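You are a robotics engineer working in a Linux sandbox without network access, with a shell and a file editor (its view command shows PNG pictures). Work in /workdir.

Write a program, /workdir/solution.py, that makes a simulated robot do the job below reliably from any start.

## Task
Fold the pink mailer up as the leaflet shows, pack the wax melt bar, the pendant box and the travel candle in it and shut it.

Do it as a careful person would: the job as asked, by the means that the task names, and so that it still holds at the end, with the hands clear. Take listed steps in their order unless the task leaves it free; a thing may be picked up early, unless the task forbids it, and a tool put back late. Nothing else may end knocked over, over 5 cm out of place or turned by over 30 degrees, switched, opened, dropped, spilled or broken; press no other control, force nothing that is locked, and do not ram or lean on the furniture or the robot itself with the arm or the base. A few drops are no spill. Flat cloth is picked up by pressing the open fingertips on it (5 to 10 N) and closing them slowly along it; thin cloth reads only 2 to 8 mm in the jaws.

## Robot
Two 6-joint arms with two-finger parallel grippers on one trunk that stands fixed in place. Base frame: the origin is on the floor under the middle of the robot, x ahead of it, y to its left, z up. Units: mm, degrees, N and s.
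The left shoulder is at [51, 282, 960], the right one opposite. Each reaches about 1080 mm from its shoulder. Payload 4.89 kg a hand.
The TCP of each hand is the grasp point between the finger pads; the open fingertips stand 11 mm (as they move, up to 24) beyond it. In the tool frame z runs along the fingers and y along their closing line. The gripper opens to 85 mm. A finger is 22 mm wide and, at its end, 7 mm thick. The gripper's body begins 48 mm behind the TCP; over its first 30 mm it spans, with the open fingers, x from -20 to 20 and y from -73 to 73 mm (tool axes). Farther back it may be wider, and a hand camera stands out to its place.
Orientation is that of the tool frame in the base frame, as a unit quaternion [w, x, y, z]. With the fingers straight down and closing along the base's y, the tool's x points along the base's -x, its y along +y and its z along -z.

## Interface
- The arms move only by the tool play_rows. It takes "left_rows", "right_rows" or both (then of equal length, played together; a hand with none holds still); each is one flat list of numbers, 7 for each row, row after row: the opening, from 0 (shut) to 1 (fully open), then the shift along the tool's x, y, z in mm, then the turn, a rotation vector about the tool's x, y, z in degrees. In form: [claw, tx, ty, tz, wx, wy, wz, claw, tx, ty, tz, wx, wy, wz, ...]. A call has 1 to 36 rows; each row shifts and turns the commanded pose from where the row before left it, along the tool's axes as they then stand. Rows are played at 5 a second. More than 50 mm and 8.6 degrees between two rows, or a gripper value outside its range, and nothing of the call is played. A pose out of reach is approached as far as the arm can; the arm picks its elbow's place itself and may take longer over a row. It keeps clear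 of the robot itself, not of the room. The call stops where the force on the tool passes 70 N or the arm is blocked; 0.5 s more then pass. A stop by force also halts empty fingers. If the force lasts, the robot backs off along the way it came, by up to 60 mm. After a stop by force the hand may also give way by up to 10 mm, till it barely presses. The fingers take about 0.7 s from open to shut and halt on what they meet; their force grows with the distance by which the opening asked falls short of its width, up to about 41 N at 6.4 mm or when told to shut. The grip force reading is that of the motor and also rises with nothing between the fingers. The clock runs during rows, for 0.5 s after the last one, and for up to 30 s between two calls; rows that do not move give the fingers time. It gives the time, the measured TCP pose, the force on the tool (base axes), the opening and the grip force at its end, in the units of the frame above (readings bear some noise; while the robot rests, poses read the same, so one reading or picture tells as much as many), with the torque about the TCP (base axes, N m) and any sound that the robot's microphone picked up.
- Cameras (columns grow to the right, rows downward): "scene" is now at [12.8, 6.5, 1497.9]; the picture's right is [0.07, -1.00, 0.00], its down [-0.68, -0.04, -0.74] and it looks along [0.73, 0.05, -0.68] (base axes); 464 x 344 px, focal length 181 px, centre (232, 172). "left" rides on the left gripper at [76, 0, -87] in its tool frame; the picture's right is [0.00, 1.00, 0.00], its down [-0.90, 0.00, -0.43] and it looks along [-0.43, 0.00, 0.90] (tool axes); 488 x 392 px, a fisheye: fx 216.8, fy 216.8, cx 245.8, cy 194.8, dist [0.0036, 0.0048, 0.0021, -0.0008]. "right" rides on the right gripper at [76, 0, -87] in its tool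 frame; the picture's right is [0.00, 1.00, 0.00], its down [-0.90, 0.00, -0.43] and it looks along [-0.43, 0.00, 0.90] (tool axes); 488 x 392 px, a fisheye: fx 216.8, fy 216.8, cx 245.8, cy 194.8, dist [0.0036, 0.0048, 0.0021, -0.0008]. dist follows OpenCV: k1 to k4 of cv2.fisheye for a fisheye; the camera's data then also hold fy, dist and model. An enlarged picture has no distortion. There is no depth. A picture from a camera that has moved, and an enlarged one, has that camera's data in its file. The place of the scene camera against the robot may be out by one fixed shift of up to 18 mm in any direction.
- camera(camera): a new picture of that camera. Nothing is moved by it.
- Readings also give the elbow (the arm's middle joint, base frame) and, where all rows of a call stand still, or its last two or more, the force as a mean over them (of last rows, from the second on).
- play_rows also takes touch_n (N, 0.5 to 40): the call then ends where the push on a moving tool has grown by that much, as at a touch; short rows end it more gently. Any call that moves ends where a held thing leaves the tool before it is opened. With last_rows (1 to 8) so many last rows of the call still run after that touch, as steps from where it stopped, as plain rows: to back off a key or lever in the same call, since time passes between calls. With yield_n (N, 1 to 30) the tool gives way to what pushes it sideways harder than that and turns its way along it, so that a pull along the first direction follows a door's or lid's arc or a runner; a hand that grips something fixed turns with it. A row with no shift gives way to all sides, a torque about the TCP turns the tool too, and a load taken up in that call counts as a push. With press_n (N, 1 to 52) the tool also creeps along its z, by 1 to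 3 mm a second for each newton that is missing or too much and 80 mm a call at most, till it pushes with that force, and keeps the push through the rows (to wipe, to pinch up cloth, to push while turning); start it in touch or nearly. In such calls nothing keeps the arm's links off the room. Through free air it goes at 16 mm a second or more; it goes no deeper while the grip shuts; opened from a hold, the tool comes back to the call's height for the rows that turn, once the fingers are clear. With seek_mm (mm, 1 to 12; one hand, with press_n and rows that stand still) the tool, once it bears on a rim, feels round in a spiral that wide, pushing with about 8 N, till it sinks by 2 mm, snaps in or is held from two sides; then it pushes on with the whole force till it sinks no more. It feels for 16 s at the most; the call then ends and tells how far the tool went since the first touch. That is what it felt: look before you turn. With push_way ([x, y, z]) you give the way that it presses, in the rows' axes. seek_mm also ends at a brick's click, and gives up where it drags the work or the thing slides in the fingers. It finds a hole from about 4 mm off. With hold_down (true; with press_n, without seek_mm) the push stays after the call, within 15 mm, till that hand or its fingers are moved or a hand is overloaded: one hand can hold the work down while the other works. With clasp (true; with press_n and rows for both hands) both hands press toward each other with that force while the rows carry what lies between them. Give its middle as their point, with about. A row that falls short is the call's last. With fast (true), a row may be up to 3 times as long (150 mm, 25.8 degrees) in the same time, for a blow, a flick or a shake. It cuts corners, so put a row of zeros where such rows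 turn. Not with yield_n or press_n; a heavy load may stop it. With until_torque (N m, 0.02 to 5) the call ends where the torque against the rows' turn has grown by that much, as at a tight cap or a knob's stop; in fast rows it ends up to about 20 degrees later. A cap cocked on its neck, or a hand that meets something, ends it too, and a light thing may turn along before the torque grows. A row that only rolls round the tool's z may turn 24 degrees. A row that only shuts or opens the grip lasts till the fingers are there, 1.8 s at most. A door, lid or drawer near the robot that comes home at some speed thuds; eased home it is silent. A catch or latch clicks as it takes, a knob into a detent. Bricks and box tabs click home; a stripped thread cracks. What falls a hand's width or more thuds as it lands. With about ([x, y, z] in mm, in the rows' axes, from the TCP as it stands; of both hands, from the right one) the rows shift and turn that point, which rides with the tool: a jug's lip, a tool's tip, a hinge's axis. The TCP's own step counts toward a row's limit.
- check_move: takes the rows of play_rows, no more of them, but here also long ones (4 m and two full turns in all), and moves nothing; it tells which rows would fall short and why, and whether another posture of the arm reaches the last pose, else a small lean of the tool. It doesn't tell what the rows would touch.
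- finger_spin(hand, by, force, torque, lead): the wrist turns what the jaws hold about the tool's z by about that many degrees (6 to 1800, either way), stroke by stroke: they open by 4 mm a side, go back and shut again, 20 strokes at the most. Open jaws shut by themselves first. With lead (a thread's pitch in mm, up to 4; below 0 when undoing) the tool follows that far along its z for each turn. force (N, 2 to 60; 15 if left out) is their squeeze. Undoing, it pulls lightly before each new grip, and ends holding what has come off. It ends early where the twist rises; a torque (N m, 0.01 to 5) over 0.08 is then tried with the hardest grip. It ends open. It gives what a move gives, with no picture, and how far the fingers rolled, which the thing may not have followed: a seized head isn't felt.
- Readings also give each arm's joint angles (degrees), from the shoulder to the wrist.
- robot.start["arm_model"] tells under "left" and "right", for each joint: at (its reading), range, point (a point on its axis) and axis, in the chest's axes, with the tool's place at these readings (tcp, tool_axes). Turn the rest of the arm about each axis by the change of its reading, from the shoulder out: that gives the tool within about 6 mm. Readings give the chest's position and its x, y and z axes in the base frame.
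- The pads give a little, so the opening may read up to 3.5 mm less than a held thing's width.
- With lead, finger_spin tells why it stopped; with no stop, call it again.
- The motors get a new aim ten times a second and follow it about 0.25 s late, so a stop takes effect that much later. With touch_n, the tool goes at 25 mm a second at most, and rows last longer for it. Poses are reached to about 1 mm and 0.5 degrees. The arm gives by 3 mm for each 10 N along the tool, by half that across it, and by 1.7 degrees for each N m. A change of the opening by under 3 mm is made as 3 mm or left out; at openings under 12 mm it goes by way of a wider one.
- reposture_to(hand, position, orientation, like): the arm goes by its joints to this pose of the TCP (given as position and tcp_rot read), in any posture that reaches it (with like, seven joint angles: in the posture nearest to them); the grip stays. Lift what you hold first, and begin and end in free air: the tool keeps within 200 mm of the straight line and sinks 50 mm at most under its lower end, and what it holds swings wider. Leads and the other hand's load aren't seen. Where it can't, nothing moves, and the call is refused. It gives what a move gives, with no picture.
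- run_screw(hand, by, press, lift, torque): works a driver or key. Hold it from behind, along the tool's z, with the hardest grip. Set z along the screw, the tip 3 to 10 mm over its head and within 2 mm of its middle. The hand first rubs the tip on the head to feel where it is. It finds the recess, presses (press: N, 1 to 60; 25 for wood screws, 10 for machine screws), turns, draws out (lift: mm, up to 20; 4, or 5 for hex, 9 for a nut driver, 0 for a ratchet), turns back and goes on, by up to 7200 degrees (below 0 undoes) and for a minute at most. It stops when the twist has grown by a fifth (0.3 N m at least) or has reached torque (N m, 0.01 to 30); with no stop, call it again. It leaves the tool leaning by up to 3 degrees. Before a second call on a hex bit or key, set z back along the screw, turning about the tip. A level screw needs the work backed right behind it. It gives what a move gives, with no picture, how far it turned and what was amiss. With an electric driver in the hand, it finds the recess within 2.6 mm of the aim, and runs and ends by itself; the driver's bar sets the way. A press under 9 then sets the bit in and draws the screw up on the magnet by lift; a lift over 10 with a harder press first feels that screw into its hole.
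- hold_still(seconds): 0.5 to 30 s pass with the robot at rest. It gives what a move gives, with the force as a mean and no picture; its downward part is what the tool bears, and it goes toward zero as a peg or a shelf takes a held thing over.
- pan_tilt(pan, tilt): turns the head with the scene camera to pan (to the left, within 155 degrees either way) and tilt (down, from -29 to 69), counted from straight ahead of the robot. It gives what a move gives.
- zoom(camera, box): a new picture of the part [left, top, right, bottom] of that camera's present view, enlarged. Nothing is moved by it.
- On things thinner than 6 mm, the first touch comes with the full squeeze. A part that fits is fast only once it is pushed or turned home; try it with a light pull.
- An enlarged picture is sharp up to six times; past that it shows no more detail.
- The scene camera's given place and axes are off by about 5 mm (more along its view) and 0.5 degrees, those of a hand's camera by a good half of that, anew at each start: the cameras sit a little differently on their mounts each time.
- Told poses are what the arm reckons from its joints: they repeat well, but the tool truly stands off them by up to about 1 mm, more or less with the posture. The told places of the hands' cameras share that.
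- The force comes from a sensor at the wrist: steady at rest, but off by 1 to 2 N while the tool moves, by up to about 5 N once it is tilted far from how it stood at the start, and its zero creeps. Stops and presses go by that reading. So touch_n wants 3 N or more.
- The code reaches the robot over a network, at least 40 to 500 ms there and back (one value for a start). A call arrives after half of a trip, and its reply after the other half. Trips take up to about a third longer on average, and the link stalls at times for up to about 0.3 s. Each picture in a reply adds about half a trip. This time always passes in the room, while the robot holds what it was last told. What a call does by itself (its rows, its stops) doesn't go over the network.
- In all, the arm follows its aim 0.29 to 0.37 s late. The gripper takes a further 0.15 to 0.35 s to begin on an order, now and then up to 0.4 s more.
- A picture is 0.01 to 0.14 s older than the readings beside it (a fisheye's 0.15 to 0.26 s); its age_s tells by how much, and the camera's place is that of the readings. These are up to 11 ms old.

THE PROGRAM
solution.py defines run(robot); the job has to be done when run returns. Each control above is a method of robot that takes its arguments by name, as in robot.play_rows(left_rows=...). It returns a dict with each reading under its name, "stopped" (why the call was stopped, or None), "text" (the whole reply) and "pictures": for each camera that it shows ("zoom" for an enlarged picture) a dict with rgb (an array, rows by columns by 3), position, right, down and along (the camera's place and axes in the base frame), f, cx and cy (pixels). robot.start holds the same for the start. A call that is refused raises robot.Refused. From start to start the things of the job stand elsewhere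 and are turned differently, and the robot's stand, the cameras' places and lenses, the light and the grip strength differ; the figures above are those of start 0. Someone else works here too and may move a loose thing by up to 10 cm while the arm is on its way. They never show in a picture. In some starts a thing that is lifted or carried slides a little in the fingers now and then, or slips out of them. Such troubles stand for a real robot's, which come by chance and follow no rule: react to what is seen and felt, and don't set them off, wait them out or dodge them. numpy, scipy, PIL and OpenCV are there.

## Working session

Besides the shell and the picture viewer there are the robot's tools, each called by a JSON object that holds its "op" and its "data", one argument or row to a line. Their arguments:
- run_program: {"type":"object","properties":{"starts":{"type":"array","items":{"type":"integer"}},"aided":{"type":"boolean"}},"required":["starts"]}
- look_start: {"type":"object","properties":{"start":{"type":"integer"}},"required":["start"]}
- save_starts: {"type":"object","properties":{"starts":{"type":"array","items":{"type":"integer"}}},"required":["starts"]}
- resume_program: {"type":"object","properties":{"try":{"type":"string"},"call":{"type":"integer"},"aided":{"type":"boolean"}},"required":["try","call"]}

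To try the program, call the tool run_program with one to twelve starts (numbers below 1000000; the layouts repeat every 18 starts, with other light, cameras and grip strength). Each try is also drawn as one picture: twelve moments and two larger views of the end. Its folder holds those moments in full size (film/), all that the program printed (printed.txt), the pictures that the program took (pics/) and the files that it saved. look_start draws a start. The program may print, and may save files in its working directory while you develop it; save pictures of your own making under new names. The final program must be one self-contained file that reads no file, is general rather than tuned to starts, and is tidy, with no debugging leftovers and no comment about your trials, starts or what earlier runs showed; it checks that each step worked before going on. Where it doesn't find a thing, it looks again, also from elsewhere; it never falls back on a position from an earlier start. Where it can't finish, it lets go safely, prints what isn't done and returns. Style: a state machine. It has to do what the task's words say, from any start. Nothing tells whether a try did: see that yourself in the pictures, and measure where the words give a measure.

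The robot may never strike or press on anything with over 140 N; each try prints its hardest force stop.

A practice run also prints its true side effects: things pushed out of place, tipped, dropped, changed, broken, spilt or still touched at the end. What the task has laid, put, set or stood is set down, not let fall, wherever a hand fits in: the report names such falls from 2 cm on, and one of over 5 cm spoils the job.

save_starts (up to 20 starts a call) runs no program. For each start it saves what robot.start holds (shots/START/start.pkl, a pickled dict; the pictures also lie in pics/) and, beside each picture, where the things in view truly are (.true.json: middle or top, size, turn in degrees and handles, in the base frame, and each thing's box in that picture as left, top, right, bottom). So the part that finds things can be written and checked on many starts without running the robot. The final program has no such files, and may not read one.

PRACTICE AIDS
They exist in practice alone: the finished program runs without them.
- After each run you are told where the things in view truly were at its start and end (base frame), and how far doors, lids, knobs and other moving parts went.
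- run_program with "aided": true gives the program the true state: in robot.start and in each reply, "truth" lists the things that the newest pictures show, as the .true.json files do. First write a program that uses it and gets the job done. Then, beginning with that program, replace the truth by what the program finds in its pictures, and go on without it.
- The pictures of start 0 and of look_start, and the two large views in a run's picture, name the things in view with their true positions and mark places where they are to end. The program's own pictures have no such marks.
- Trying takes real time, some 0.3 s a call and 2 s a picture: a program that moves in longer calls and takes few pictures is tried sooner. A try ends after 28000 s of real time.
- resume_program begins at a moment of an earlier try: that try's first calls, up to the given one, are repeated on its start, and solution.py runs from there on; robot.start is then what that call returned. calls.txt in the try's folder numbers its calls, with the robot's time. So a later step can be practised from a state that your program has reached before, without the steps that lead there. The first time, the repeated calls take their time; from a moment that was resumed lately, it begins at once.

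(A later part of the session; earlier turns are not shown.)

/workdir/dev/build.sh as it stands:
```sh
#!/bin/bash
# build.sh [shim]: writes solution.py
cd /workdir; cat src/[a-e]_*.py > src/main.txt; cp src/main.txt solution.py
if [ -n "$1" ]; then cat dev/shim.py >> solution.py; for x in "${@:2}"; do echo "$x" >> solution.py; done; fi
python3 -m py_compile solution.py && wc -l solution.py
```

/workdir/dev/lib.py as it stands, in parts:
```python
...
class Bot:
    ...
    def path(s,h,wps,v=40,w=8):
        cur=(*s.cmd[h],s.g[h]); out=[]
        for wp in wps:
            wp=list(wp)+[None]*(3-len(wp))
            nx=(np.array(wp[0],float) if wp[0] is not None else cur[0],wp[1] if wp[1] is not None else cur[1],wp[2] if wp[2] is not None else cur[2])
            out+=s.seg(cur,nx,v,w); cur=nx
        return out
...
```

View /workdir/runs/050_start1008/film.png

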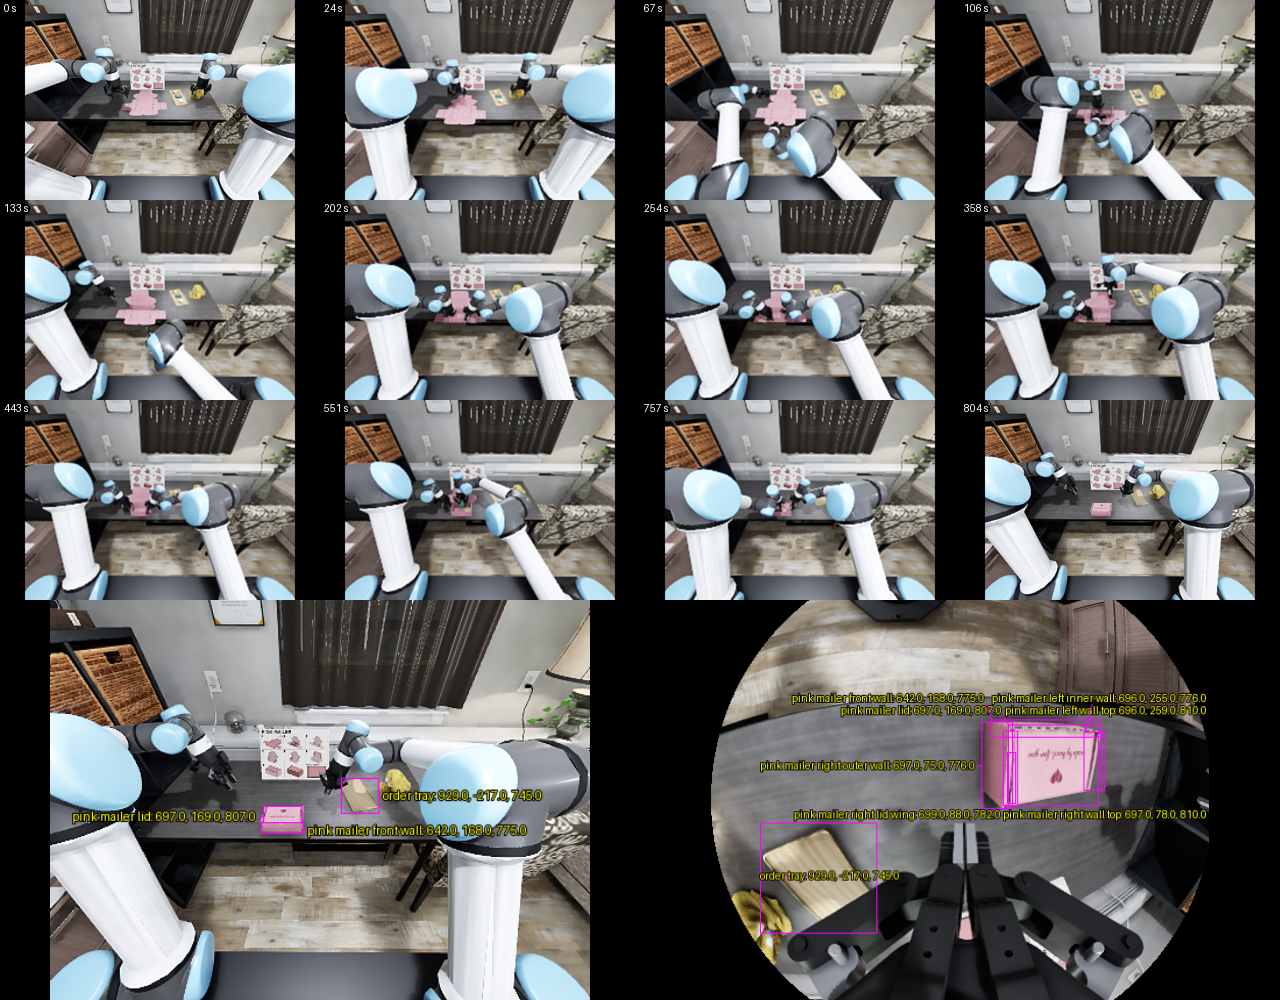

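```bash
cd /workdir; cat > dev/ends.py <<'EOF'
import sys,glob,os
from PIL import Image, ImageDraw
runs=sorted(glob.glob(f'/workdir/runs/{sys.argv[1]}_start*'))
W,H=250,200
cols=2; rows=(len(runs)+cols-1)//cols
out=Image.new('RGB',(3*W*cols,H*rows))
for k,r in enumerate(runs):
    pics=sorted(glob.glob(r+'/pics/*.png'))
    a=Image.open(pics[-3]); b=Image.open(pics[-1]); f=Image.open(r+'/film.png')
    tiles=[a.crop((140,40,360,216)).resize((W,H)), b.crop((110,60,380,276)).resize((W,H)), f.crop((740,660,1140,980)).resize((W,H))]
    for i,t in enumerate(tiles): out.paste(t,((k%cols)*3*W+i*W,(k//cols)*H))
    ImageDraw.Draw(out).text(((k%cols)*3*W+3,(k//cols)*H+3),os.path.basename(r),fill=(255,255,0))
out.save('/workdir/view/a.png')
EOF
python3 dev/ends.py 050
```

```text
(no output)
```

View /workdir/view/a.png

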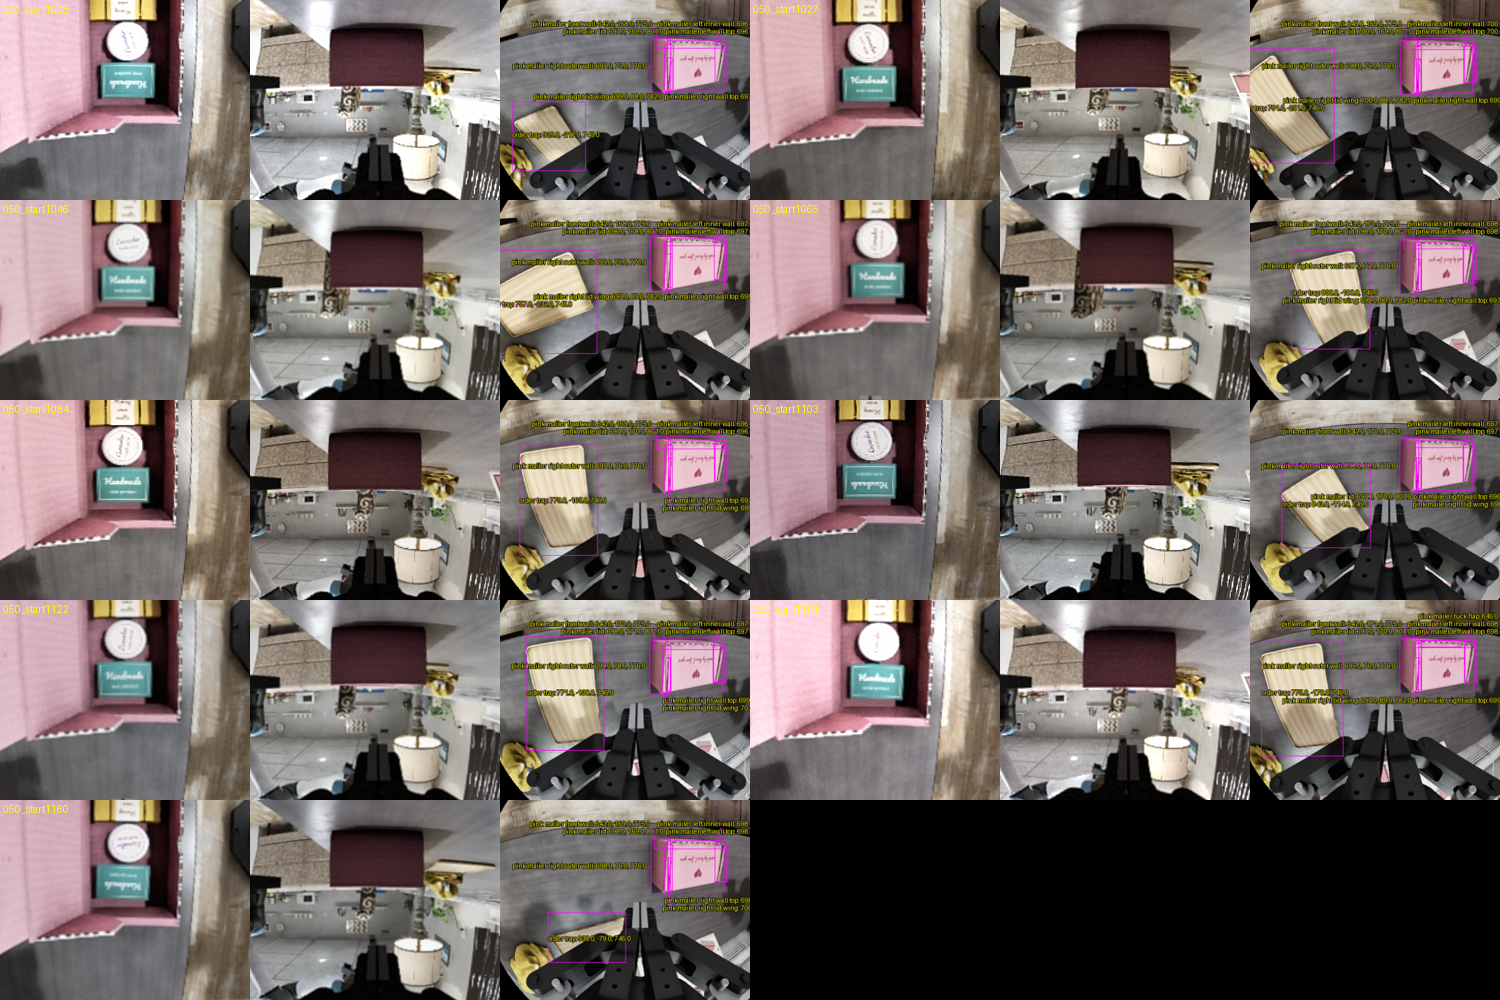

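```bash
cd /workdir; awk '$2+0>575 && $2+0<670' runs/050_start1122/calls.txt | cut -c1-150 | head -5; sed -n 228,262p runs/050_start1122/calls.txt | cut -c1-130
```

```text
210 575.2 s play_rows
211 575.5 s camera
212 578.8 s play_rows
213 583.3 s play_rows
214 586.7 s play_rows
228 621.5 s play_rows
229 621.7 s camera
230 622.2 s check_move
231 624.5 s play_rows
232 624.8 s camera
233 625.2 s check_move
234 626.7 s play_rows
235 629.2 s play_rows
236 631.4 s play_rows
237 632.4 s play_rows
238 634.1 s play_rows
239 635.3 s play_rows
240 636.8 s play_rows
241 638.0 s play_rows
242 640.3 s play_rows
243 640.6 s camera
244 641.1 s check_move
245 643.2 s play_rows
246 643.5 s camera
247 644.1 s check_move
248 645.6 s play_rows
249 648.1 s play_rows
250 650.0 s play_rows
251 651.0 s play_rows
252 653.0 s play_rows
253 654.3 s play_rows
254 656.0 s play_rows
255 657.8 s play_rows
256 659.3 s play_rows
257 659.6 s camera
258 662.9 s play_rows
259 667.0 s play_rows
260 669.4 s play_rows
261 670.9 s play_rows
262 672.6 s play_rows
```

{"op": "run_program", "data": {
  "starts": [1179,1198,1217,1236,1255,1274,1293,1312,1331]
}}

```text
start 1179: the program ran to its end; ended at 599 s after 240 calls; force stops 0; side effects: wj order tray was pushed out of place; picture: runs/051_start1179/film.png
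truly, at the start (base frame, mm): pink mailer middle [754.0, 175.0, 741.0], turned -85.0 degrees; wax melt bar middle [932.0, -257.0, 752.0], turned 169.0 degrees; pink mailer inside top [758.0, 176.0, 743.0], turned -85.0 degrees; pendant box middle [953.0, -175.0, 752.0], turned 162.0 degrees; travel candle middle [974.0, -93.0, 752.0], turned 172.0 degrees; pink mailer left front ear middle [658.0, 281.0, 741.0], turned to -0.0 degrees (shut 90.0, open 0.0); pink mailer front wall middle [666.0, 168.0, 741.0], turned to 0.0 degrees (shut 90.0, open 0.0); pink mailer left outer wall middle [743.0, 302.0, 741.0], turned to -0.0 degrees (shut 90.0, open 0.0); pink mailer left wall top middle [739.0, 339.0, 741.0], turned to 0.0 degrees (shut 90.0, open 0.0); pink mailer left inner wall middle [736.0, 376.0, 741.0], turned to 0.0 degrees (shut 90.0, open 0.0); pink mailer left back ear middle [830.0, 296.0, 741.0], turned to 0.0 degrees (shut 90.0, open 0.0); pink mailer right front ear middle [677.0, 54.0, 741.0], turned to -0.0 degrees (shut 90.0, open 0.0); pink mailer back wall middle [842.0, 183.0, 741.0], turned to -0.0 degrees (shut 90.0, open 0.0); pink mailer right outer wall middle [765.0, 48.0, 741.0], turned to -0.0 degrees (shut 90.0, open 0.0); pink mailer right wall top middle [768.0, 11.0, 741.0], turned to 0.0 degrees (shut 90.0, open 0.0); pink mailer right back ear middle [850.0, 69.0, 741.0], turned to 0.0 degrees (shut 90.0, open 0.0)
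truly, at the end (base frame, mm): pink mailer middle [695.0, 170.0, 741.0], turned -90.0 degrees; wax melt bar middle [934.0, -294.0, 752.0], turned 168.0 degrees; pink mailer inside top [699.0, 170.0, 743.0], turned -90.0 degrees; pendant box middle [941.0, -236.0, 752.0], turned 162.0 degrees; travel candle middle [962.0, -155.0, 752.0], turned 172.0 degrees; pink mailer left lid wing middle [761.0, 277.0, 860.0], turned to 0.0 degrees (shut 90.0, open 0.0); pink mailer left wall top middle [695.0, 260.0, 810.0], turned to 88.1 degrees (shut 90.0, open 0.0); pink mailer left inner wall middle [695.0, 256.0, 776.0], turned to 91.2 degrees (shut 90.0, open 0.0); pink mailer lid middle [761.0, 170.0, 861.0], turned to -11.9 degrees (shut 90.0, open 0.0); pink mailer tuck flap middle [778.0, 170.0, 941.0], turned to -0.2 degrees (shut 90.0, open 0.0); pink mailer front wall middle [641.0, 170.0, 775.0], turned to 90.1 degrees (shut 90.0, open 0.0); pink mailer back wall middle [749.0, 170.0, 776.0], turned to 89.5 degrees (shut 90.0, open 0.0); order tray middle [941.0, -237.0, 745.0], turned 166.0 degrees; pink mailer right wall top middle [694.0, 80.0, 810.0], turned to 89.2 degrees (shut 90.0, open 0.0); yellow rainbow t-shirt middle [993.0, -454.0, 773.0], its own corners (two of the hem, then the upper outer ends) [[927.0, -458.0, 742.0], [984.0, -457.0, 742.0], [1023.0, -548.0, 741.0], [935.0, -387.0, 747.0]], the middle of its top edge [1077.0, -455.0, 742.0], 19% lying open; pink mailer right inner wall middle [694.0, 84.0, 776.0], turned to 90.2 degrees (shut 90.0, open 0.0)
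truly, parts that move: pink mailer left front ear turns from 90 (shut) to 0 (open) degrees: -0 at the start, -0 to 155.8 on the way, 89.5 at the end; pink mailer front wall turns from 90 (shut) to 0 (open) degrees: 0 at the start, -3 to 90.2 on the way, 90.1 at the end; pink mailer left outer wall turns from 90 (shut) to 0 (open) degrees: -0 at the start, -0 to 90.4 on the way, 89.6 at the end; pink mailer left wall top turns from 90 (shut) to 0 (open) degrees: 0 at the start, 0 to 99.3 on the way, 88.1 at the end; pink mailer left inner wall turns from 90 (shut) to 0 (open) degrees: 0 at the start, 0 to 108.5 on the way, 91.2 at the end; pink mailer left back ear turns from 90 (shut) to 0 (open) degrees: 0 at the start, -71.9 to 158.4 on the way, 89.5 at the end; pink mailer right front ear turns from 90 (shut) to 0 (open) degrees: -0 at the start, -0 to 153.7 on the way, 89.5 at the end; pink mailer back wall turns from 90 (shut) to 0 (open) degrees: -0 at the start, -0.3 to 159.2 on the way, 89.5 at the end
Did not manage to take the wax melt bar (try 1).
Did not manage to take the wax melt bar (try 2).
Did not manage to take the wax melt bar (try 3).
Did not manage to take the wax melt bar (try 4).
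Did not manage to take the wax melt bar (try 5).
Did not manage to take the wax melt bar (try 6).
Not done: take the wax melt bar; lay the wax melt bar in; push the wax melt bar aside; take the pendant box; lay the pendant box in; push the pendant box aside; take the travel candle; lay the travel candle in; fold the right wing; pass the rim to the right hand; fold the left wing; fold the tuck flap; shut the lid; clear the hands.

start 1198: the program ran to its end; ended at 882 s after 318 calls; force stops 0; side effects: none; picture: runs/051_start1198/film.png
truly, at the start (base frame, mm): pink mailer middle [768.0, 226.0, 741.0], turned -123.0 degrees; wax melt bar middle [986.0, -119.0, 752.0], turned -78.0 degrees; pink mailer inside top [771.0, 224.0, 743.0], turned -123.0 degrees; pendant box middle [902.0, -133.0, 752.0], turned -85.0 degrees; travel candle middle [819.0, -146.0, 752.0], turned -75.0 degrees; pink mailer right front ear middle [633.0, 179.0, 741.0], turned to -0.0 degrees (shut 90.0, open 0.0); pink mailer front wall middle [694.0, 274.0, 741.0], turned to 0.0 degrees (shut 90.0, open 0.0); pink mailer right outer wall middle [698.0, 120.0, 741.0], turned to -0.0 degrees (shut 90.0, open 0.0); pink mailer right wall top middle [678.0, 89.0, 741.0], turned to 0.0 degrees (shut 90.0, open 0.0); pink mailer right inner wall middle [658.0, 58.0, 741.0], turned to 0.0 degrees (shut 90.0, open 0.0); pink mailer left front ear middle [758.0, 369.0, 741.0], turned to -0.0 degrees (shut 90.0, open 0.0); pink mailer right back ear middle [778.0, 84.0, 741.0], turned to 0.0 degrees (shut 90.0, open 0.0); pink mailer back wall middle [842.0, 178.0, 741.0], turned to -0.0 degrees (shut 90.0, open 0.0); pink mailer left outer wall middle [838.0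, 333.0, 741.0], turned to -0.0 degrees (shut 90.0, open 0.0); pink mailer left wall top middle [858.0, 364.0, 741.0], turned to 0.0 degrees (shut 90.0, open 0.0); pink mailer left back ear middle [903.0, 274.0, 741.0], turned to 0.0 degrees (shut 90.0, open 0.0)
truly, at the end (base frame, mm): pink mailer right wall top middle [696.0, 79.0, 810.0], turned to 89.2 degrees (shut 90.0, open 0.0); pink mailer right outer wall middle [696.0, 76.0, 776.0], turned to 89.6 degrees (shut 90.0, open 0.0); pink mailer right lid wing middle [698.0, 89.0, 782.0], turned to 92.3 degrees (shut 90.0, open 0.0); pink mailer left wall top middle [696.0, 260.0, 810.0], turned to 87.7 degrees (shut 90.0, open 0.0); pink mailer left outer wall middle [696.0, 263.0, 776.0], turned to 89.6 degrees (shut 90.0, open 0.0); pink mailer left inner wall middle [696.0, 256.0, 776.0], turned to 91.7 degrees (shut 90.0, open 0.0); pink mailer lid middle [696.0, 170.0, 807.0], turned to 91.4 degrees (shut 90.0, open 0.0); pink mailer front wall middle [642.0, 170.0, 775.0], turned to 89.3 degrees (shut 90.0, open 0.0); order tray middle [903.0, -133.0, 745.0], turned -81.0 degrees
truly, parts that move: pink mailer right front ear turns from 90 (shut) to 0 (open) degrees: -0 at the start, -0 to 156.5 on the way, 89.5 at the end; pink mailer front wall turns from 90 (shut) to 0 (open) degrees: 0 at the start, -3 to 90.1 on the way, 89.3 at the end; pink mailer right outer wall turns from 90 (shut) to 0 (open) degrees: -0 at the start, -0 to 90.5 on the way, 89.6 at the end; pink mailer right wall top turns from 90 (shut) to 0 (open) degrees: 0 at the start, 0 to 98.8 on the way, 89.2 at the end; pink mailer right inner wall turns from 90 (shut) to 0 (open) degrees: 0 at the start, 0 to 106.2 on the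 way, 90.2 at the end; pink mailer left front ear turns from 90 (shut) to 0 (open) degrees: -0 at the start, -0 to 154.7 on the way, 89.5 at the end; pink mailer right back ear turns from 90 (shut) to 0 (open) degrees: 0 at the start, -71.8 to 159.7 on the way, 89.5 at the end; pink mailer back wall turns from 90 (shut) to 0 (open) degrees: -0 at the start, -0.3 to 159.2 on the way, 91 at the end
The mailer is folded, packed and shut.

start 1217: the program ran to its end; ended at 775 s after 303 calls; force stops 0; side effects: none; picture: runs/051_start1217/film.png
truly, at the start (base frame, mm): pink mailer middle [747.0, 59.0, 741.0], turned -85.0 degrees; wax melt bar middle [742.0, -408.0, 752.0], turned -170.0 degrees; pink mailer inside top [751.0, 60.0, 743.0], turned -85.0 degrees; pendant box middle [732.0, -324.0, 752.0], turned -177.0 degrees; travel candle middle [723.0, -240.0, 752.0], turned -167.0 degrees; pink mailer left front ear middle [650.0, 165.0, 741.0], turned to -0.0 degrees (shut 90.0, open 0.0); order tray middle [732.0, -324.0, 745.0], turned -173.0 degrees; pink mailer front wall middle [660.0, 51.0, 741.0], turned to 0.0 degrees (shut 90.0, open 0.0); pink mailer left outer wall middle [735.0, 186.0, 741.0], turned to -0.0 degrees (shut 90.0, open 0.0); pink mailer left wall top middle [732.0, 224.0, 741.0], turned to 0.0 degrees (shut 90.0, open 0.0); pink mailer left inner wall middle [728.0, 260.0, 741.0], turned to 0.0 degrees (shut 90.0, open 0.0); pink mailer right front ear middle [672.0, -62.0, 741.0], turned to -0.0 degrees (shut 90.0, open 0.0); pink mailer right inner wall middle [766.0, -141.0, 741.0], turned to 0.0 degrees (shut 90.0, open 0.0); pink mailer right wall top middle [763.0, -105.0, 741.0], turned to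 0.0 degrees (shut 90.0, open 0.0); pink mailer left back ear middle [823.0, 181.0, 741.0], turned to 0.0 degrees (shut 90.0, open 0.0); pink mailer right outer wall middle [759.0, -68.0, 741.0], turned to -0.0 degrees (shut 90.0, open 0.0)
truly, at the end (base frame, mm): pink mailer right wall top middle [694.0, 79.0, 810.0], turned to 87.0 degrees (shut 90.0, open 0.0); pink mailer right outer wall middle [694.0, 76.0, 776.0], turned to 89.6 degrees (shut 90.0, open 0.0); pink mailer right lid wing middle [696.0, 89.0, 782.0], turned to 93.3 degrees (shut 90.0, open 0.0); pink mailer left wall top middle [696.0, 260.0, 810.0], turned to 87.8 degrees (shut 90.0, open 0.0); pink mailer left outer wall middle [696.0, 263.0, 776.0], turned to 89.6 degrees (shut 90.0, open 0.0); pink mailer left inner wall middle [696.0, 256.0, 776.0], turned to 91.6 degrees (shut 90.0, open 0.0); pink mailer lid middle [695.0, 170.0, 807.0], turned to 91.4 degrees (shut 90.0, open 0.0); pink mailer front wall middle [641.0, 170.0, 775.0], turned to 89.3 degrees (shut 90.0, open 0.0); order tray middle [732.0, -324.0, 745.0], turned -173.0 degrees
truly, parts that move: pink mailer left front ear turns from 90 (shut) to 0 (open) degrees: -0 at the start, -0 to 155.2 on the way, 89.5 at the end; pink mailer front wall turns from 90 (shut) to 0 (open) degrees: 0 at the start, -3 to 90 on the way, 89.3 at the end; pink mailer left outer wall turns from 90 (shut) to 0 (open) degrees: -0 at the start, -0 to 90.4 on the way, 89.6 at the end; pink mailer left wall top turns from 90 (shut) to 0 (open) degrees: 0 at the start, 0 to 99.3 on the way, 87.8 at the end; pink mailer left inner wall turns from 90 (shut) to 0 (open) degrees: 0 at the start, 0 to 111.1 on the way, 91.6 at the end; pink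 mailer right front ear turns from 90 (shut) to 0 (open) degrees: -0 at the start, -0 to 153.2 on the way, 89.8 at the end; pink mailer right inner wall turns from 90 (shut) to 0 (open) degrees: 0 at the start, 0 to 109.5 on the way, 92.4 at the end; pink mailer right wall top turns from 90 (shut) to 0 (open) degrees: 0 at the start, 0 to 99.3 on the way, 87 at the end
The mailer is folded, packed and shut.

start 1236: the program ran to its end; ended at 780 s after 294 calls; force stops 0; side effects: none; picture: runs/051_start1236/film.png
truly, at the start (base frame, mm): pink mailer middle [772.0, 235.0, 741.0], turned -101.0 degrees; wax melt bar middle [784.0, -279.0, 752.0], turned -159.0 degrees; pink mailer inside top [776.0, 234.0, 743.0], turned -101.0 degrees; pendant box middle [759.0, -198.0, 752.0], turned -166.0 degrees; travel candle middle [733.0, -117.0, 752.0], turned -156.0 degrees; pink mailer front wall middle [686.0, 252.0, 741.0], turned to 0.0 degrees (shut 90.0, open 0.0); pink mailer left front ear middle [709.0, 364.0, 741.0], turned to -0.0 degrees (shut 90.0, open 0.0); pink mailer left outer wall middle [797.0, 360.0, 741.0], turned to -0.0 degrees (shut 90.0, open 0.0); pink mailer left wall top middle [804.0, 397.0, 741.0], turned to 0.0 degrees (shut 90.0, open 0.0); pink mailer back wall middle [859.0, 218.0, 741.0], turned to -0.0 degrees (shut 90.0, open 0.0); pink mailer left back ear middle [879.0, 330.0, 741.0], turned to 0.0 degrees (shut 90.0, open 0.0); pink mailer left inner wall middle [811.0, 433.0, 741.0], turned to 0.0 degrees (shut 90.0, open 0.0); order tray middle [759.0, -198.0, 745.0], turned -162.0 degrees; pink mailer right front ear middle [665.0, 140.0, 741.0], turned to -0.0 degrees (shut 90.0, open 0.0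); pink mailer right outer wall middle [747.0, 110.0, 741.0], turned to -0.0 degrees (shut 90.0, open 0.0); pink mailer right back ear middle [835.0, 107.0, 741.0], turned to 0.0 degrees (shut 90.0, open 0.0)
truly, at the end (base frame, mm): pink mailer right wall top middle [699.0, 79.0, 810.0], turned to 88.8 degrees (shut 90.0, open 0.0); pink mailer right outer wall middle [699.0, 75.0, 776.0], turned to 89.6 degrees (shut 90.0, open 0.0); pink mailer right lid wing middle [700.0, 88.0, 782.0], turned to 92.1 degrees (shut 90.0, open 0.0); pink mailer left wall top middle [699.0, 259.0, 810.0], turned to 87.5 degrees (shut 90.0, open 0.0); pink mailer left outer wall middle [699.0, 263.0, 776.0], turned to 89.6 degrees (shut 90.0, open 0.0); pink mailer left inner wall middle [699.0, 255.0, 776.0], turned to 91.9 degrees (shut 90.0, open 0.0); pink mailer lid middle [699.0, 169.0, 807.0], turned to 91.4 degrees (shut 90.0, open 0.0); order tray middle [760.0, -198.0, 745.0], turned -162.0 degrees; pink mailer front wall middle [644.0, 169.0, 775.0], turned to 89.3 degrees (shut 90.0, open 0.0)
truly, parts that move: pink mailer front wall turns from 90 (shut) to 0 (open) degrees: 0 at the start, -3 to 89.9 on the way, 89.3 at the end; pink mailer left front ear turns from 90 (shut) to 0 (open) degrees: -0 at the start, -0 to 153.1 on the way, 89.5 at the end; pink mailer left outer wall turns from 90 (shut) to 0 (open) degrees: -0 at the start, -0 to 90.4 on the way, 89.6 at the end; pink mailer left wall top turns from 90 (shut) to 0 (open) degrees: 0 at the start, 0 to 99.3 on the way, 87.5 at the end; pink mailer back wall turns from 90 (shut) to 0 (open) degrees: -0 at the start, -0.4 to 159 on the way, 91 at the end; pink mailer left back ear turns from 90 (shut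) to 0 (open) degrees: 0 at the start, -71.2 to 159.4 on the way, 89.5 at the end; pink mailer left inner wall turns from 90 (shut) to 0 (open) degrees: 0 at the start, 0 to 110.2 on the way, 91.9 at the end; pink mailer right front ear turns from 90 (shut) to 0 (open) degrees: -0 at the start, -0 to 155.2 on the way, 89.5 at the end
The mailer is folded, packed and shut.

start 1255: the program ran to its end; ended at 779 s after 303 calls; force stops 0; side effects: none; picture: runs/051_start1255/film.png
truly, at the start (base frame, mm): pink mailer middle [732.0, 306.0, 741.0], turned -76.0 degrees; wax melt bar middle [725.0, -94.0, 752.0], turned 15.0 degrees; pink mailer inside top [735.0, 307.0, 743.0], turned -76.0 degrees; pendant box middle [742.0, -177.0, 752.0], turned 8.0 degrees; travel candle middle [760.0, -260.0, 752.0], turned 18.0 degrees; pink mailer left front ear middle [620.0, 395.0, 741.0], turned to -0.0 degrees (shut 90.0, open 0.0); pink mailer front wall middle [647.0, 285.0, 741.0], turned to 0.0 degrees (shut 90.0, open 0.0); order tray middle [742.0, -177.0, 745.0], turned 12.0 degrees; pink mailer left outer wall middle [700.0, 430.0, 741.0], turned to -0.0 degrees (shut 90.0, open 0.0); pink mailer left wall top middle [691.0, 466.0, 741.0], turned to 0.0 degrees (shut 90.0, open 0.0); pink mailer right front ear middle [676.0, 175.0, 741.0], turned to -0.0 degrees (shut 90.0, open 0.0); pink mailer left inner wall middle [682.0, 502.0, 741.0], turned to 0.0 degrees (shut 90.0, open 0.0); pink mailer left back ear middle [787.0, 438.0, 741.0], turned to 0.0 degrees (shut 90.0, open 0.0); pink mailer right outer wall middle [763.0, 183.0, 741.0], turned to -0.0 degrees (shut 90.0, open 0.0); pink mailer back wall middle [817.0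, 328.0, 741.0], turned to -0.0 degrees (shut 90.0, open 0.0); pink mailer right inner wall middle [781.0, 111.0, 741.0], turned to 0.0 degrees (shut 90.0, open 0.0)
truly, at the end (base frame, mm): pink mailer middle [698.0, 171.0, 741.0], turned -90.0 degrees; pink mailer right wall top middle [697.0, 81.0, 810.0], turned to 87.1 degrees (shut 90.0, open 0.0); pink mailer right outer wall middle [697.0, 77.0, 776.0], turned to 89.6 degrees (shut 90.0, open 0.0); pink mailer right lid wing middle [699.0, 90.0, 782.0], turned to 91.8 degrees (shut 90.0, open 0.0); pink mailer left wall top middle [698.0, 261.0, 810.0], turned to 86.9 degrees (shut 90.0, open 0.0); pink mailer left outer wall middle [698.0, 264.0, 776.0], turned to 89.6 degrees (shut 90.0, open 0.0); pink mailer left inner wall middle [698.0, 257.0, 776.0], turned to 92.5 degrees (shut 90.0, open 0.0); pink mailer lid middle [698.0, 171.0, 807.0], turned to 91.4 degrees (shut 90.0, open 0.0); order tray middle [743.0, -177.0, 745.0], turned 12.0 degrees; pink mailer front wall middle [643.0, 171.0, 775.0], turned to 89.3 degrees (shut 90.0, open 0.0)
truly, parts that move: pink mailer left front ear turns from 90 (shut) to 0 (open) degrees: -0 at the start, -0 to 152.7 on the way, 89.5 at the end; pink mailer front wall turns from 90 (shut) to 0 (open) degrees: 0 at the start, -2.9 to 90 on the way, 89.3 at the end; pink mailer left outer wall turns from 90 (shut) to 0 (open) degrees: -0 at the start, -0 to 90.4 on the way, 89.6 at the end; pink mailer left wall top turns from 90 (shut) to 0 (open) degrees: 0 at the start, 0 to 99.3 on the way, 86.9 at the end; pink mailer right front ear turns from 90 (shut) to 0 (open) degrees: -0 at the start, -0 to 155.9 on the way, 89.8 at the end; pink mailer left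 inner wall turns from 90 (shut) to 0 (open) degrees: 0 at the start, 0 to 108.9 on the way, 92.5 at the end; pink mailer left back ear turns from 90 (shut) to 0 (open) degrees: 0 at the start, -72 to 158.8 on the way, 89.5 at the end; pink mailer right outer wall turns from 90 (shut) to 0 (open) degrees: -0 at the start, -0 to 90.4 on the way, 89.6 at the end
The mailer is folded, packed and shut.

start 1274: the program ran to its end; ended at 858 s after 305 calls; force stops 0; side effects: none; picture: runs/051_start1274/film.png
truly, at the start (base frame, mm): pink mailer middle [738.0, 163.0, 741.0], turned -73.0 degrees; wax melt bar middle [963.0, -104.0, 752.0], turned -11.0 degrees; pink mailer inside top [742.0, 164.0, 743.0], turned -73.0 degrees; pendant box middle [943.0, -186.0, 752.0], turned -18.0 degrees; travel candle middle [923.0, -269.0, 752.0], turned -8.0 degrees; pink mailer left front ear middle [622.0, 247.0, 741.0], turned to -0.0 degrees (shut 90.0, open 0.0); pink mailer left wall top middle [690.0, 320.0, 741.0], turned to 0.0 degrees (shut 90.0, open 0.0); pink mailer left outer wall middle [701.0, 285.0, 741.0], turned to -0.0 degrees (shut 90.0, open 0.0); pink mailer left inner wall middle [680.0, 356.0, 741.0], turned to 0.0 degrees (shut 90.0, open 0.0); pink mailer front wall middle [654.0, 137.0, 741.0], turned to 0.0 degrees (shut 90.0, open 0.0); pink mailer left back ear middle [788.0, 297.0, 741.0], turned to 0.0 degrees (shut 90.0, open 0.0); pink mailer right front ear middle [688.0, 29.0, 741.0], turned to -0.0 degrees (shut 90.0, open 0.0); pink mailer back wall middle [822.0, 188.0, 741.0], turned to -0.0 degrees (shut 90.0, open 0.0); pink mailer right outer wall middle [775.0, 40.0, 741.0], turned to -0.0 degrees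 (shut 90.0, open 0.0); pink mailer left lid wing middle [874.0, 315.0, 741.0], turned to 0.0 degrees (shut 90.0, open 0.0); pink mailer right inner wall middle [796.0, -30.0, 741.0], turned to 0.0 degrees (shut 90.0, open 0.0)
truly, at the end (base frame, mm): pink mailer right wall top middle [697.0, 79.0, 810.0], turned to 87.6 degrees (shut 90.0, open 0.0); pink mailer right outer wall middle [697.0, 75.0, 776.0], turned to 89.6 degrees (shut 90.0, open 0.0); pink mailer right lid wing middle [699.0, 88.0, 782.0], turned to 92.6 degrees (shut 90.0, open 0.0); pink mailer left wall top middle [697.0, 259.0, 810.0], turned to 87.8 degrees (shut 90.0, open 0.0); pink mailer left outer wall middle [697.0, 262.0, 776.0], turned to 89.6 degrees (shut 90.0, open 0.0); pink mailer left inner wall middle [697.0, 255.0, 776.0], turned to 91.6 degrees (shut 90.0, open 0.0); pink mailer lid middle [697.0, 169.0, 807.0], turned to 91.4 degrees (shut 90.0, open 0.0); pink mailer front wall middle [642.0, 169.0, 775.0], turned to 89.3 degrees (shut 90.0, open 0.0); order tray middle [943.0, -186.0, 745.0], turned -14.0 degrees
truly, parts that move: pink mailer left front ear turns from 90 (shut) to 0 (open) degrees: -0 at the start, -0 to 154 on the way, 89.5 at the end; pink mailer left wall top turns from 90 (shut) to 0 (open) degrees: 0 at the start, 0 to 99.4 on the way, 87.8 at the end; pink mailer left outer wall turns from 90 (shut) to 0 (open) degrees: -0 at the start, -0.1 to 90.4 on the way, 89.6 at the end; pink mailer left inner wall turns from 90 (shut) to 0 (open) degrees: 0 at the start, 0 to 109.4 on the way, 91.6 at the end; pink mailer front wall turns from 90 (shut) to 0 (open) degrees: 0 at the start, -3 to 89.9 on the way, 89.3 at the end; pink mailer left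 back ear turns from 90 (shut) to 0 (open) degrees: 0 at the start, -72.8 to 158.7 on the way, 89.5 at the end; pink mailer right front ear turns from 90 (shut) to 0 (open) degrees: -0 at the start, -0 to 154 on the way, 89.7 at the end; pink mailer back wall turns from 90 (shut) to 0 (open) degrees: -0 at the start, -0.3 to 159.5 on the way, 91 at the end
The mailer is folded, packed and shut.

start 1293: the program ran to its end; ended at 752 s after 300 calls; force stops 0; side effects: none; picture: runs/051_start1293/film.png
truly, at the start (base frame, mm): pink mailer middle [773.0, 167.0, 741.0], turned -83.0 degrees; wax melt bar middle [973.0, -240.0, 752.0], turned -87.0 degrees; pink mailer inside top [777.0, 168.0, 743.0], turned -83.0 degrees; pendant box middle [888.0, -240.0, 752.0], turned -94.0 degrees; travel candle middle [803.0, -239.0, 752.0], turned -84.0 degrees; pink mailer left front ear middle [674.0, 271.0, 741.0], turned to -0.0 degrees (shut 90.0, open 0.0); pink mailer left outer wall middle [758.0, 294.0, 741.0], turned to -0.0 degrees (shut 90.0, open 0.0); pink mailer front wall middle [686.0, 157.0, 741.0], turned to 0.0 degrees (shut 90.0, open 0.0); pink mailer left wall top middle [754.0, 331.0, 741.0], turned to 0.0 degrees (shut 90.0, open 0.0); pink mailer left inner wall middle [750.0, 368.0, 741.0], turned to 0.0 degrees (shut 90.0, open 0.0); pink mailer left back ear middle [846.0, 291.0, 741.0], turned to 0.0 degrees (shut 90.0, open 0.0); pink mailer back wall middle [861.0, 178.0, 741.0], turned to -0.0 degrees (shut 90.0, open 0.0); pink mailer right front ear middle [700.0, 44.0, 741.0], turned to -0.0 degrees (shut 90.0, open 0.0); pink mailer right outer wall middle [788.0, 41.0, 741.0], turned to -0.0 degrees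 (shut 90.0, open 0.0); pink mailer left lid wing middle [934.0, 294.0, 741.0], turned to 0.0 degrees (shut 90.0, open 0.0); pink mailer right back ear middle [872.0, 64.0, 741.0], turned to 0.0 degrees (shut 90.0, open 0.0)
truly, at the end (base frame, mm): pink mailer middle [698.0, 168.0, 741.0], turned -91.0 degrees; pink mailer right wall top middle [697.0, 78.0, 809.0], turned to 90.7 degrees (shut 90.0, open 0.0); pink mailer right outer wall middle [697.0, 74.0, 776.0], turned to 89.6 degrees (shut 90.0, open 0.0); pink mailer right lid wing middle [699.0, 86.0, 782.0], turned to 91.4 degrees (shut 90.0, open 0.0); pink mailer left wall top middle [699.0, 258.0, 810.0], turned to 87.1 degrees (shut 90.0, open 0.0); pink mailer left outer wall middle [699.0, 261.0, 776.0], turned to 89.6 degrees (shut 90.0, open 0.0); pink mailer left inner wall middle [699.0, 254.0, 776.0], turned to 92.2 degrees (shut 90.0, open 0.0); pink mailer lid middle [699.0, 168.0, 807.0], turned to 91.4 degrees (shut 90.0, open 0.0); pink mailer front wall middle [644.0, 168.0, 775.0], turned to 89.3 degrees (shut 90.0, open 0.0); order tray middle [888.0, -240.0, 745.0], turned -90.0 degrees
truly, parts that move: pink mailer left front ear turns from 90 (shut) to 0 (open) degrees: -0 at the start, -0 to 154.4 on the way, 89.5 at the end; pink mailer left outer wall turns from 90 (shut) to 0 (open) degrees: -0 at the start, -0 to 90.4 on the way, 89.6 at the end; pink mailer front wall turns from 90 (shut) to 0 (open) degrees: 0 at the start, -3.2 to 90.1 on the way, 89.3 at the end; pink mailer left wall top turns from 90 (shut) to 0 (open) degrees: 0 at the start, 0 to 99.4 on the way, 87.1 at the end; pink mailer left inner wall turns from 90 (shut) to 0 (open) degrees: 0 at the start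, 0 to 109.7 on the way, 92.2 at the end; pink mailer left back ear turns from 90 (shut) to 0 (open) degrees: 0 at the start, -71 to 157.6 on the way, 89.5 at the end; pink mailer back wall turns from 90 (shut) to 0 (open) degrees: -0 at the start, -0.4 to 159 on the way, 91 at the end; pink mailer right front ear turns from 90 (shut) to 0 (open) degrees: -0 at the start, -0 to 158.1 on the way, 89.5 at the end
The mailer is folded, packed and shut.

start 1312: the program ran to its end; ended at 756 s after 302 calls; force stops 0; side effects: none; picture: runs/051_start1312/film.png
truly, at the start (base frame, mm): pink mailer middle [768.0, 235.0, 741.0], turned -106.0 degrees; wax melt bar middle [779.0, -254.0, 752.0], turned -171.0 degrees; pink mailer inside top [772.0, 234.0, 743.0], turned -106.0 degrees; pendant box middle [769.0, -169.0, 752.0], turned -178.0 degrees; travel candle middle [760.0, -85.0, 752.0], turned -168.0 degrees; pink mailer front wall middle [684.0, 260.0, 741.0], turned to 0.0 degrees (shut 90.0, open 0.0); order tray middle [769.0, -169.0, 745.0], turned -174.0 degrees; pink mailer right front ear middle [653.0, 150.0, 741.0], turned to -0.0 degrees (shut 90.0, open 0.0); pink mailer left front ear middle [717.0, 369.0, 741.0], turned to -0.0 degrees (shut 90.0, open 0.0); pink mailer right outer wall middle [732.0, 113.0, 741.0], turned to -0.0 degrees (shut 90.0, open 0.0); pink mailer left outer wall middle [804.0, 358.0, 741.0], turned to -0.0 degrees (shut 90.0, open 0.0); pink mailer right wall top middle [722.0, 77.0, 741.0], turned to 0.0 degrees (shut 90.0, open 0.0); yellow rainbow t-shirt middle [994.0, -349.0, 773.0], its own corners (two of the hem, then the upper outer ends) [[928.0, -352.0, 741.0], [984.0, -354.0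, 741.0], [1022.0, -448.0, 741.0], [936.0, -271.0, 746.0]], the middle of its top edge [1077.0, -355.0, 742.0], 20% lying open; pink mailer left wall top middle [814.0, 394.0, 741.0], turned to 0.0 degrees (shut 90.0, open 0.0); pink mailer right inner wall middle [711.0, 42.0, 741.0], turned to 0.0 degrees (shut 90.0, open 0.0); pink mailer left inner wall middle [824.0, 429.0, 741.0], turned to 0.0 degrees (shut 90.0, open 0.0)
truly, at the end (base frame, mm): pink mailer right wall top middle [697.0, 79.0, 810.0], turned to 90.0 degrees (shut 90.0, open 0.0); pink mailer right outer wall middle [697.0, 76.0, 776.0], turned to 89.6 degrees (shut 90.0, open 0.0); pink mailer right lid wing middle [699.0, 88.0, 782.0], turned to 92.7 degrees (shut 90.0, open 0.0); pink mailer left wall top middle [699.0, 259.0, 810.0], turned to 87.4 degrees (shut 90.0, open 0.0); pink mailer left outer wall middle [699.0, 263.0, 776.0], turned to 89.6 degrees (shut 90.0, open 0.0); pink mailer left inner wall middle [699.0, 256.0, 776.0], turned to 92.0 degrees (shut 90.0, open 0.0); pink mailer lid middle [699.0, 169.0, 807.0], turned to 91.4 degrees (shut 90.0, open 0.0); order tray middle [770.0, -169.0, 745.0], turned -173.0 degrees; pink mailer front wall middle [644.0, 170.0, 775.0], turned to 89.3 degrees (shut 90.0, open 0.0)
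truly, parts that move: pink mailer front wall turns from 90 (shut) to 0 (open) degrees: 0 at the start, -3.1 to 89.8 on the way, 89.3 at the end; pink mailer right front ear turns from 90 (shut) to 0 (open) degrees: -0 at the start, -0 to 157.2 on the way, 89.5 at the end; pink mailer left front ear turns from 90 (shut) to 0 (open) degrees: -0 at the start, -0 to 152.4 on the way, 89.5 at the end; pink mailer right outer wall turns from 90 (shut) to 0 (open) degrees: -0 at the start, -0 to 90.5 on the way, 89.6 at the end; pink mailer left outer wall turns from 90 (shut) to 0 (open) degrees: -0 at the start, -0.5 to 90.4 on the way, 89.6 at the end; pink mailer right wall top turns from 90 (shut) to 0 (open) degrees: 0 at the start, 0 to 98.4 on the way, 90 at the end; pink mailer left wall top turns from 90 (shut) to 0 (open) degrees: 0 at the start, 0 to 99.4 on the way, 87.4 at the end; pink mailer right inner wall turns from 90 (shut) to 0 (open) degrees: 0 at the start, 0 to 110 on the way, 89.4 at the end
The mailer is folded, packed and shut.

start 1331: the program ran to its end; ended at 782 s after 295 calls; force stops 0; side effects: none; picture: runs/051_start1331/film.png
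truly, at the start (base frame, mm): pink mailer middle [733.0, 248.0, 741.0], turned -87.0 degrees; wax melt bar middle [733.0, -96.0, 752.0], turned 78.0 degrees; pink mailer inside top [737.0, 248.0, 743.0], turned -87.0 degrees; pendant box middle [815.0, -119.0, 752.0], turned 71.0 degrees; travel candle middle [897.0, -141.0, 752.0], turned 81.0 degrees; pink mailer front wall middle [645.0, 243.0, 741.0], turned to 0.0 degrees (shut 90.0, open 0.0); pink mailer left outer wall middle [726.0, 375.0, 741.0], turned to -0.0 degrees (shut 90.0, open 0.0); pink mailer left front ear middle [640.0, 356.0, 741.0], turned to -0.0 degrees (shut 90.0, open 0.0); pink mailer left wall top middle [723.0, 412.0, 741.0], turned to 0.0 degrees (shut 90.0, open 0.0); pink mailer back wall middle [821.0, 253.0, 741.0], turned to -0.0 degrees (shut 90.0, open 0.0); pink mailer left back ear middle [813.0, 367.0, 741.0], turned to 0.0 degrees (shut 90.0, open 0.0); pink mailer left inner wall middle [721.0, 449.0, 741.0], turned to 0.0 degrees (shut 90.0, open 0.0); pink mailer right front ear middle [653.0, 129.0, 741.0], turned to -0.0 degrees (shut 90.0, open 0.0); pink mailer right outer wall middle [741.0, 121.0, 741.0], turned to -0.0 degrees (shut 90.0, open 0.0); pink mailer right back ear middle [826.0, 139.0, 741.0], turned to 0.0 degrees (shut 90.0, open 0.0); pink mailer lid middle [907.0, 258.0, 741.0], turned to -0.0 degrees (shut 90.0, open 0.0)
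truly, at the end (base frame, mm): pink mailer middle [696.0, 170.0, 741.0], turned -90.0 degrees; pink mailer right wall top middle [697.0, 80.0, 809.0], turned to 90.6 degrees (shut 90.0, open 0.0); pink mailer right outer wall middle [697.0, 77.0, 776.0], turned to 89.6 degrees (shut 90.0, open 0.0); pink mailer right lid wing middle [698.0, 89.0, 782.0], turned to 92.2 degrees (shut 90.0, open 0.0); pink mailer left wall top middle [696.0, 260.0, 810.0], turned to 88.0 degrees (shut 90.0, open 0.0); pink mailer left outer wall middle [696.0, 264.0, 776.0], turned to 89.6 degrees (shut 90.0, open 0.0); pink mailer left inner wall middle [696.0, 257.0, 776.0], turned to 91.4 degrees (shut 90.0, open 0.0); pink mailer lid middle [697.0, 170.0, 807.0], turned to 91.4 degrees (shut 90.0, open 0.0); order tray middle [816.0, -118.0, 745.0], turned 75.0 degrees; pink mailer front wall middle [642.0, 170.0, 775.0], turned to 89.3 degrees (shut 90.0, open 0.0); pink mailer tuck flap middle [645.0, 170.0, 775.0], turned to 88.2 degrees (shut 90.0, open 0.0)
truly, parts that move: pink mailer front wall turns from 90 (shut) to 0 (open) degrees: 0 at the start, -3 to 89.9 on the way, 89.3 at the end; pink mailer left outer wall turns from 90 (shut) to 0 (open) degrees: -0 at the start, -0.1 to 90.4 on the way, 89.6 at the end; pink mailer left front ear turns from 90 (shut) to 0 (open) degrees: -0 at the start, -0 to 152.9 on the way, 89.5 at the end; pink mailer left wall top turns from 90 (shut) to 0 (open) degrees: 0 at the start, 0 to 99.3 on the way, 88 at the end; pink mailer back wall turns from 90 (shut) to 0 (open) degrees: -0 at the start, -0.4 to 159.4 on the way, 91 at the end; pink mailer left back ear turns from 90 (shut) to 0 (open) degrees: 0 at the start, -72.4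 to 160 on the way, 89.5 at the end; pink mailer left inner wall turns from 90 (shut) to 0 (open) degrees: 0 at the start, 0 to 108.8 on the way, 91.4 at the end; pink mailer right front ear turns from 90 (shut) to 0 (open) degrees: -0 at the start, -0 to 157 on the way, 90 at the end
The mailer is folded, packed and shut.
```

```bash
cd /workdir; python3 dev/ends.py 051; cp view/a.png view/ends051.png; dev/build.sh shim "OPT.update(last='take the wax melt bar')" "_tray=Spy.items; Spy.items=lambda s: _tray(s)+(' tray'+str(s.box().to_local(s.T['order tray']['centre']).round()) if 'order tray' in s.T and s.box() else '')"
```

```text
1465 solution.py
```

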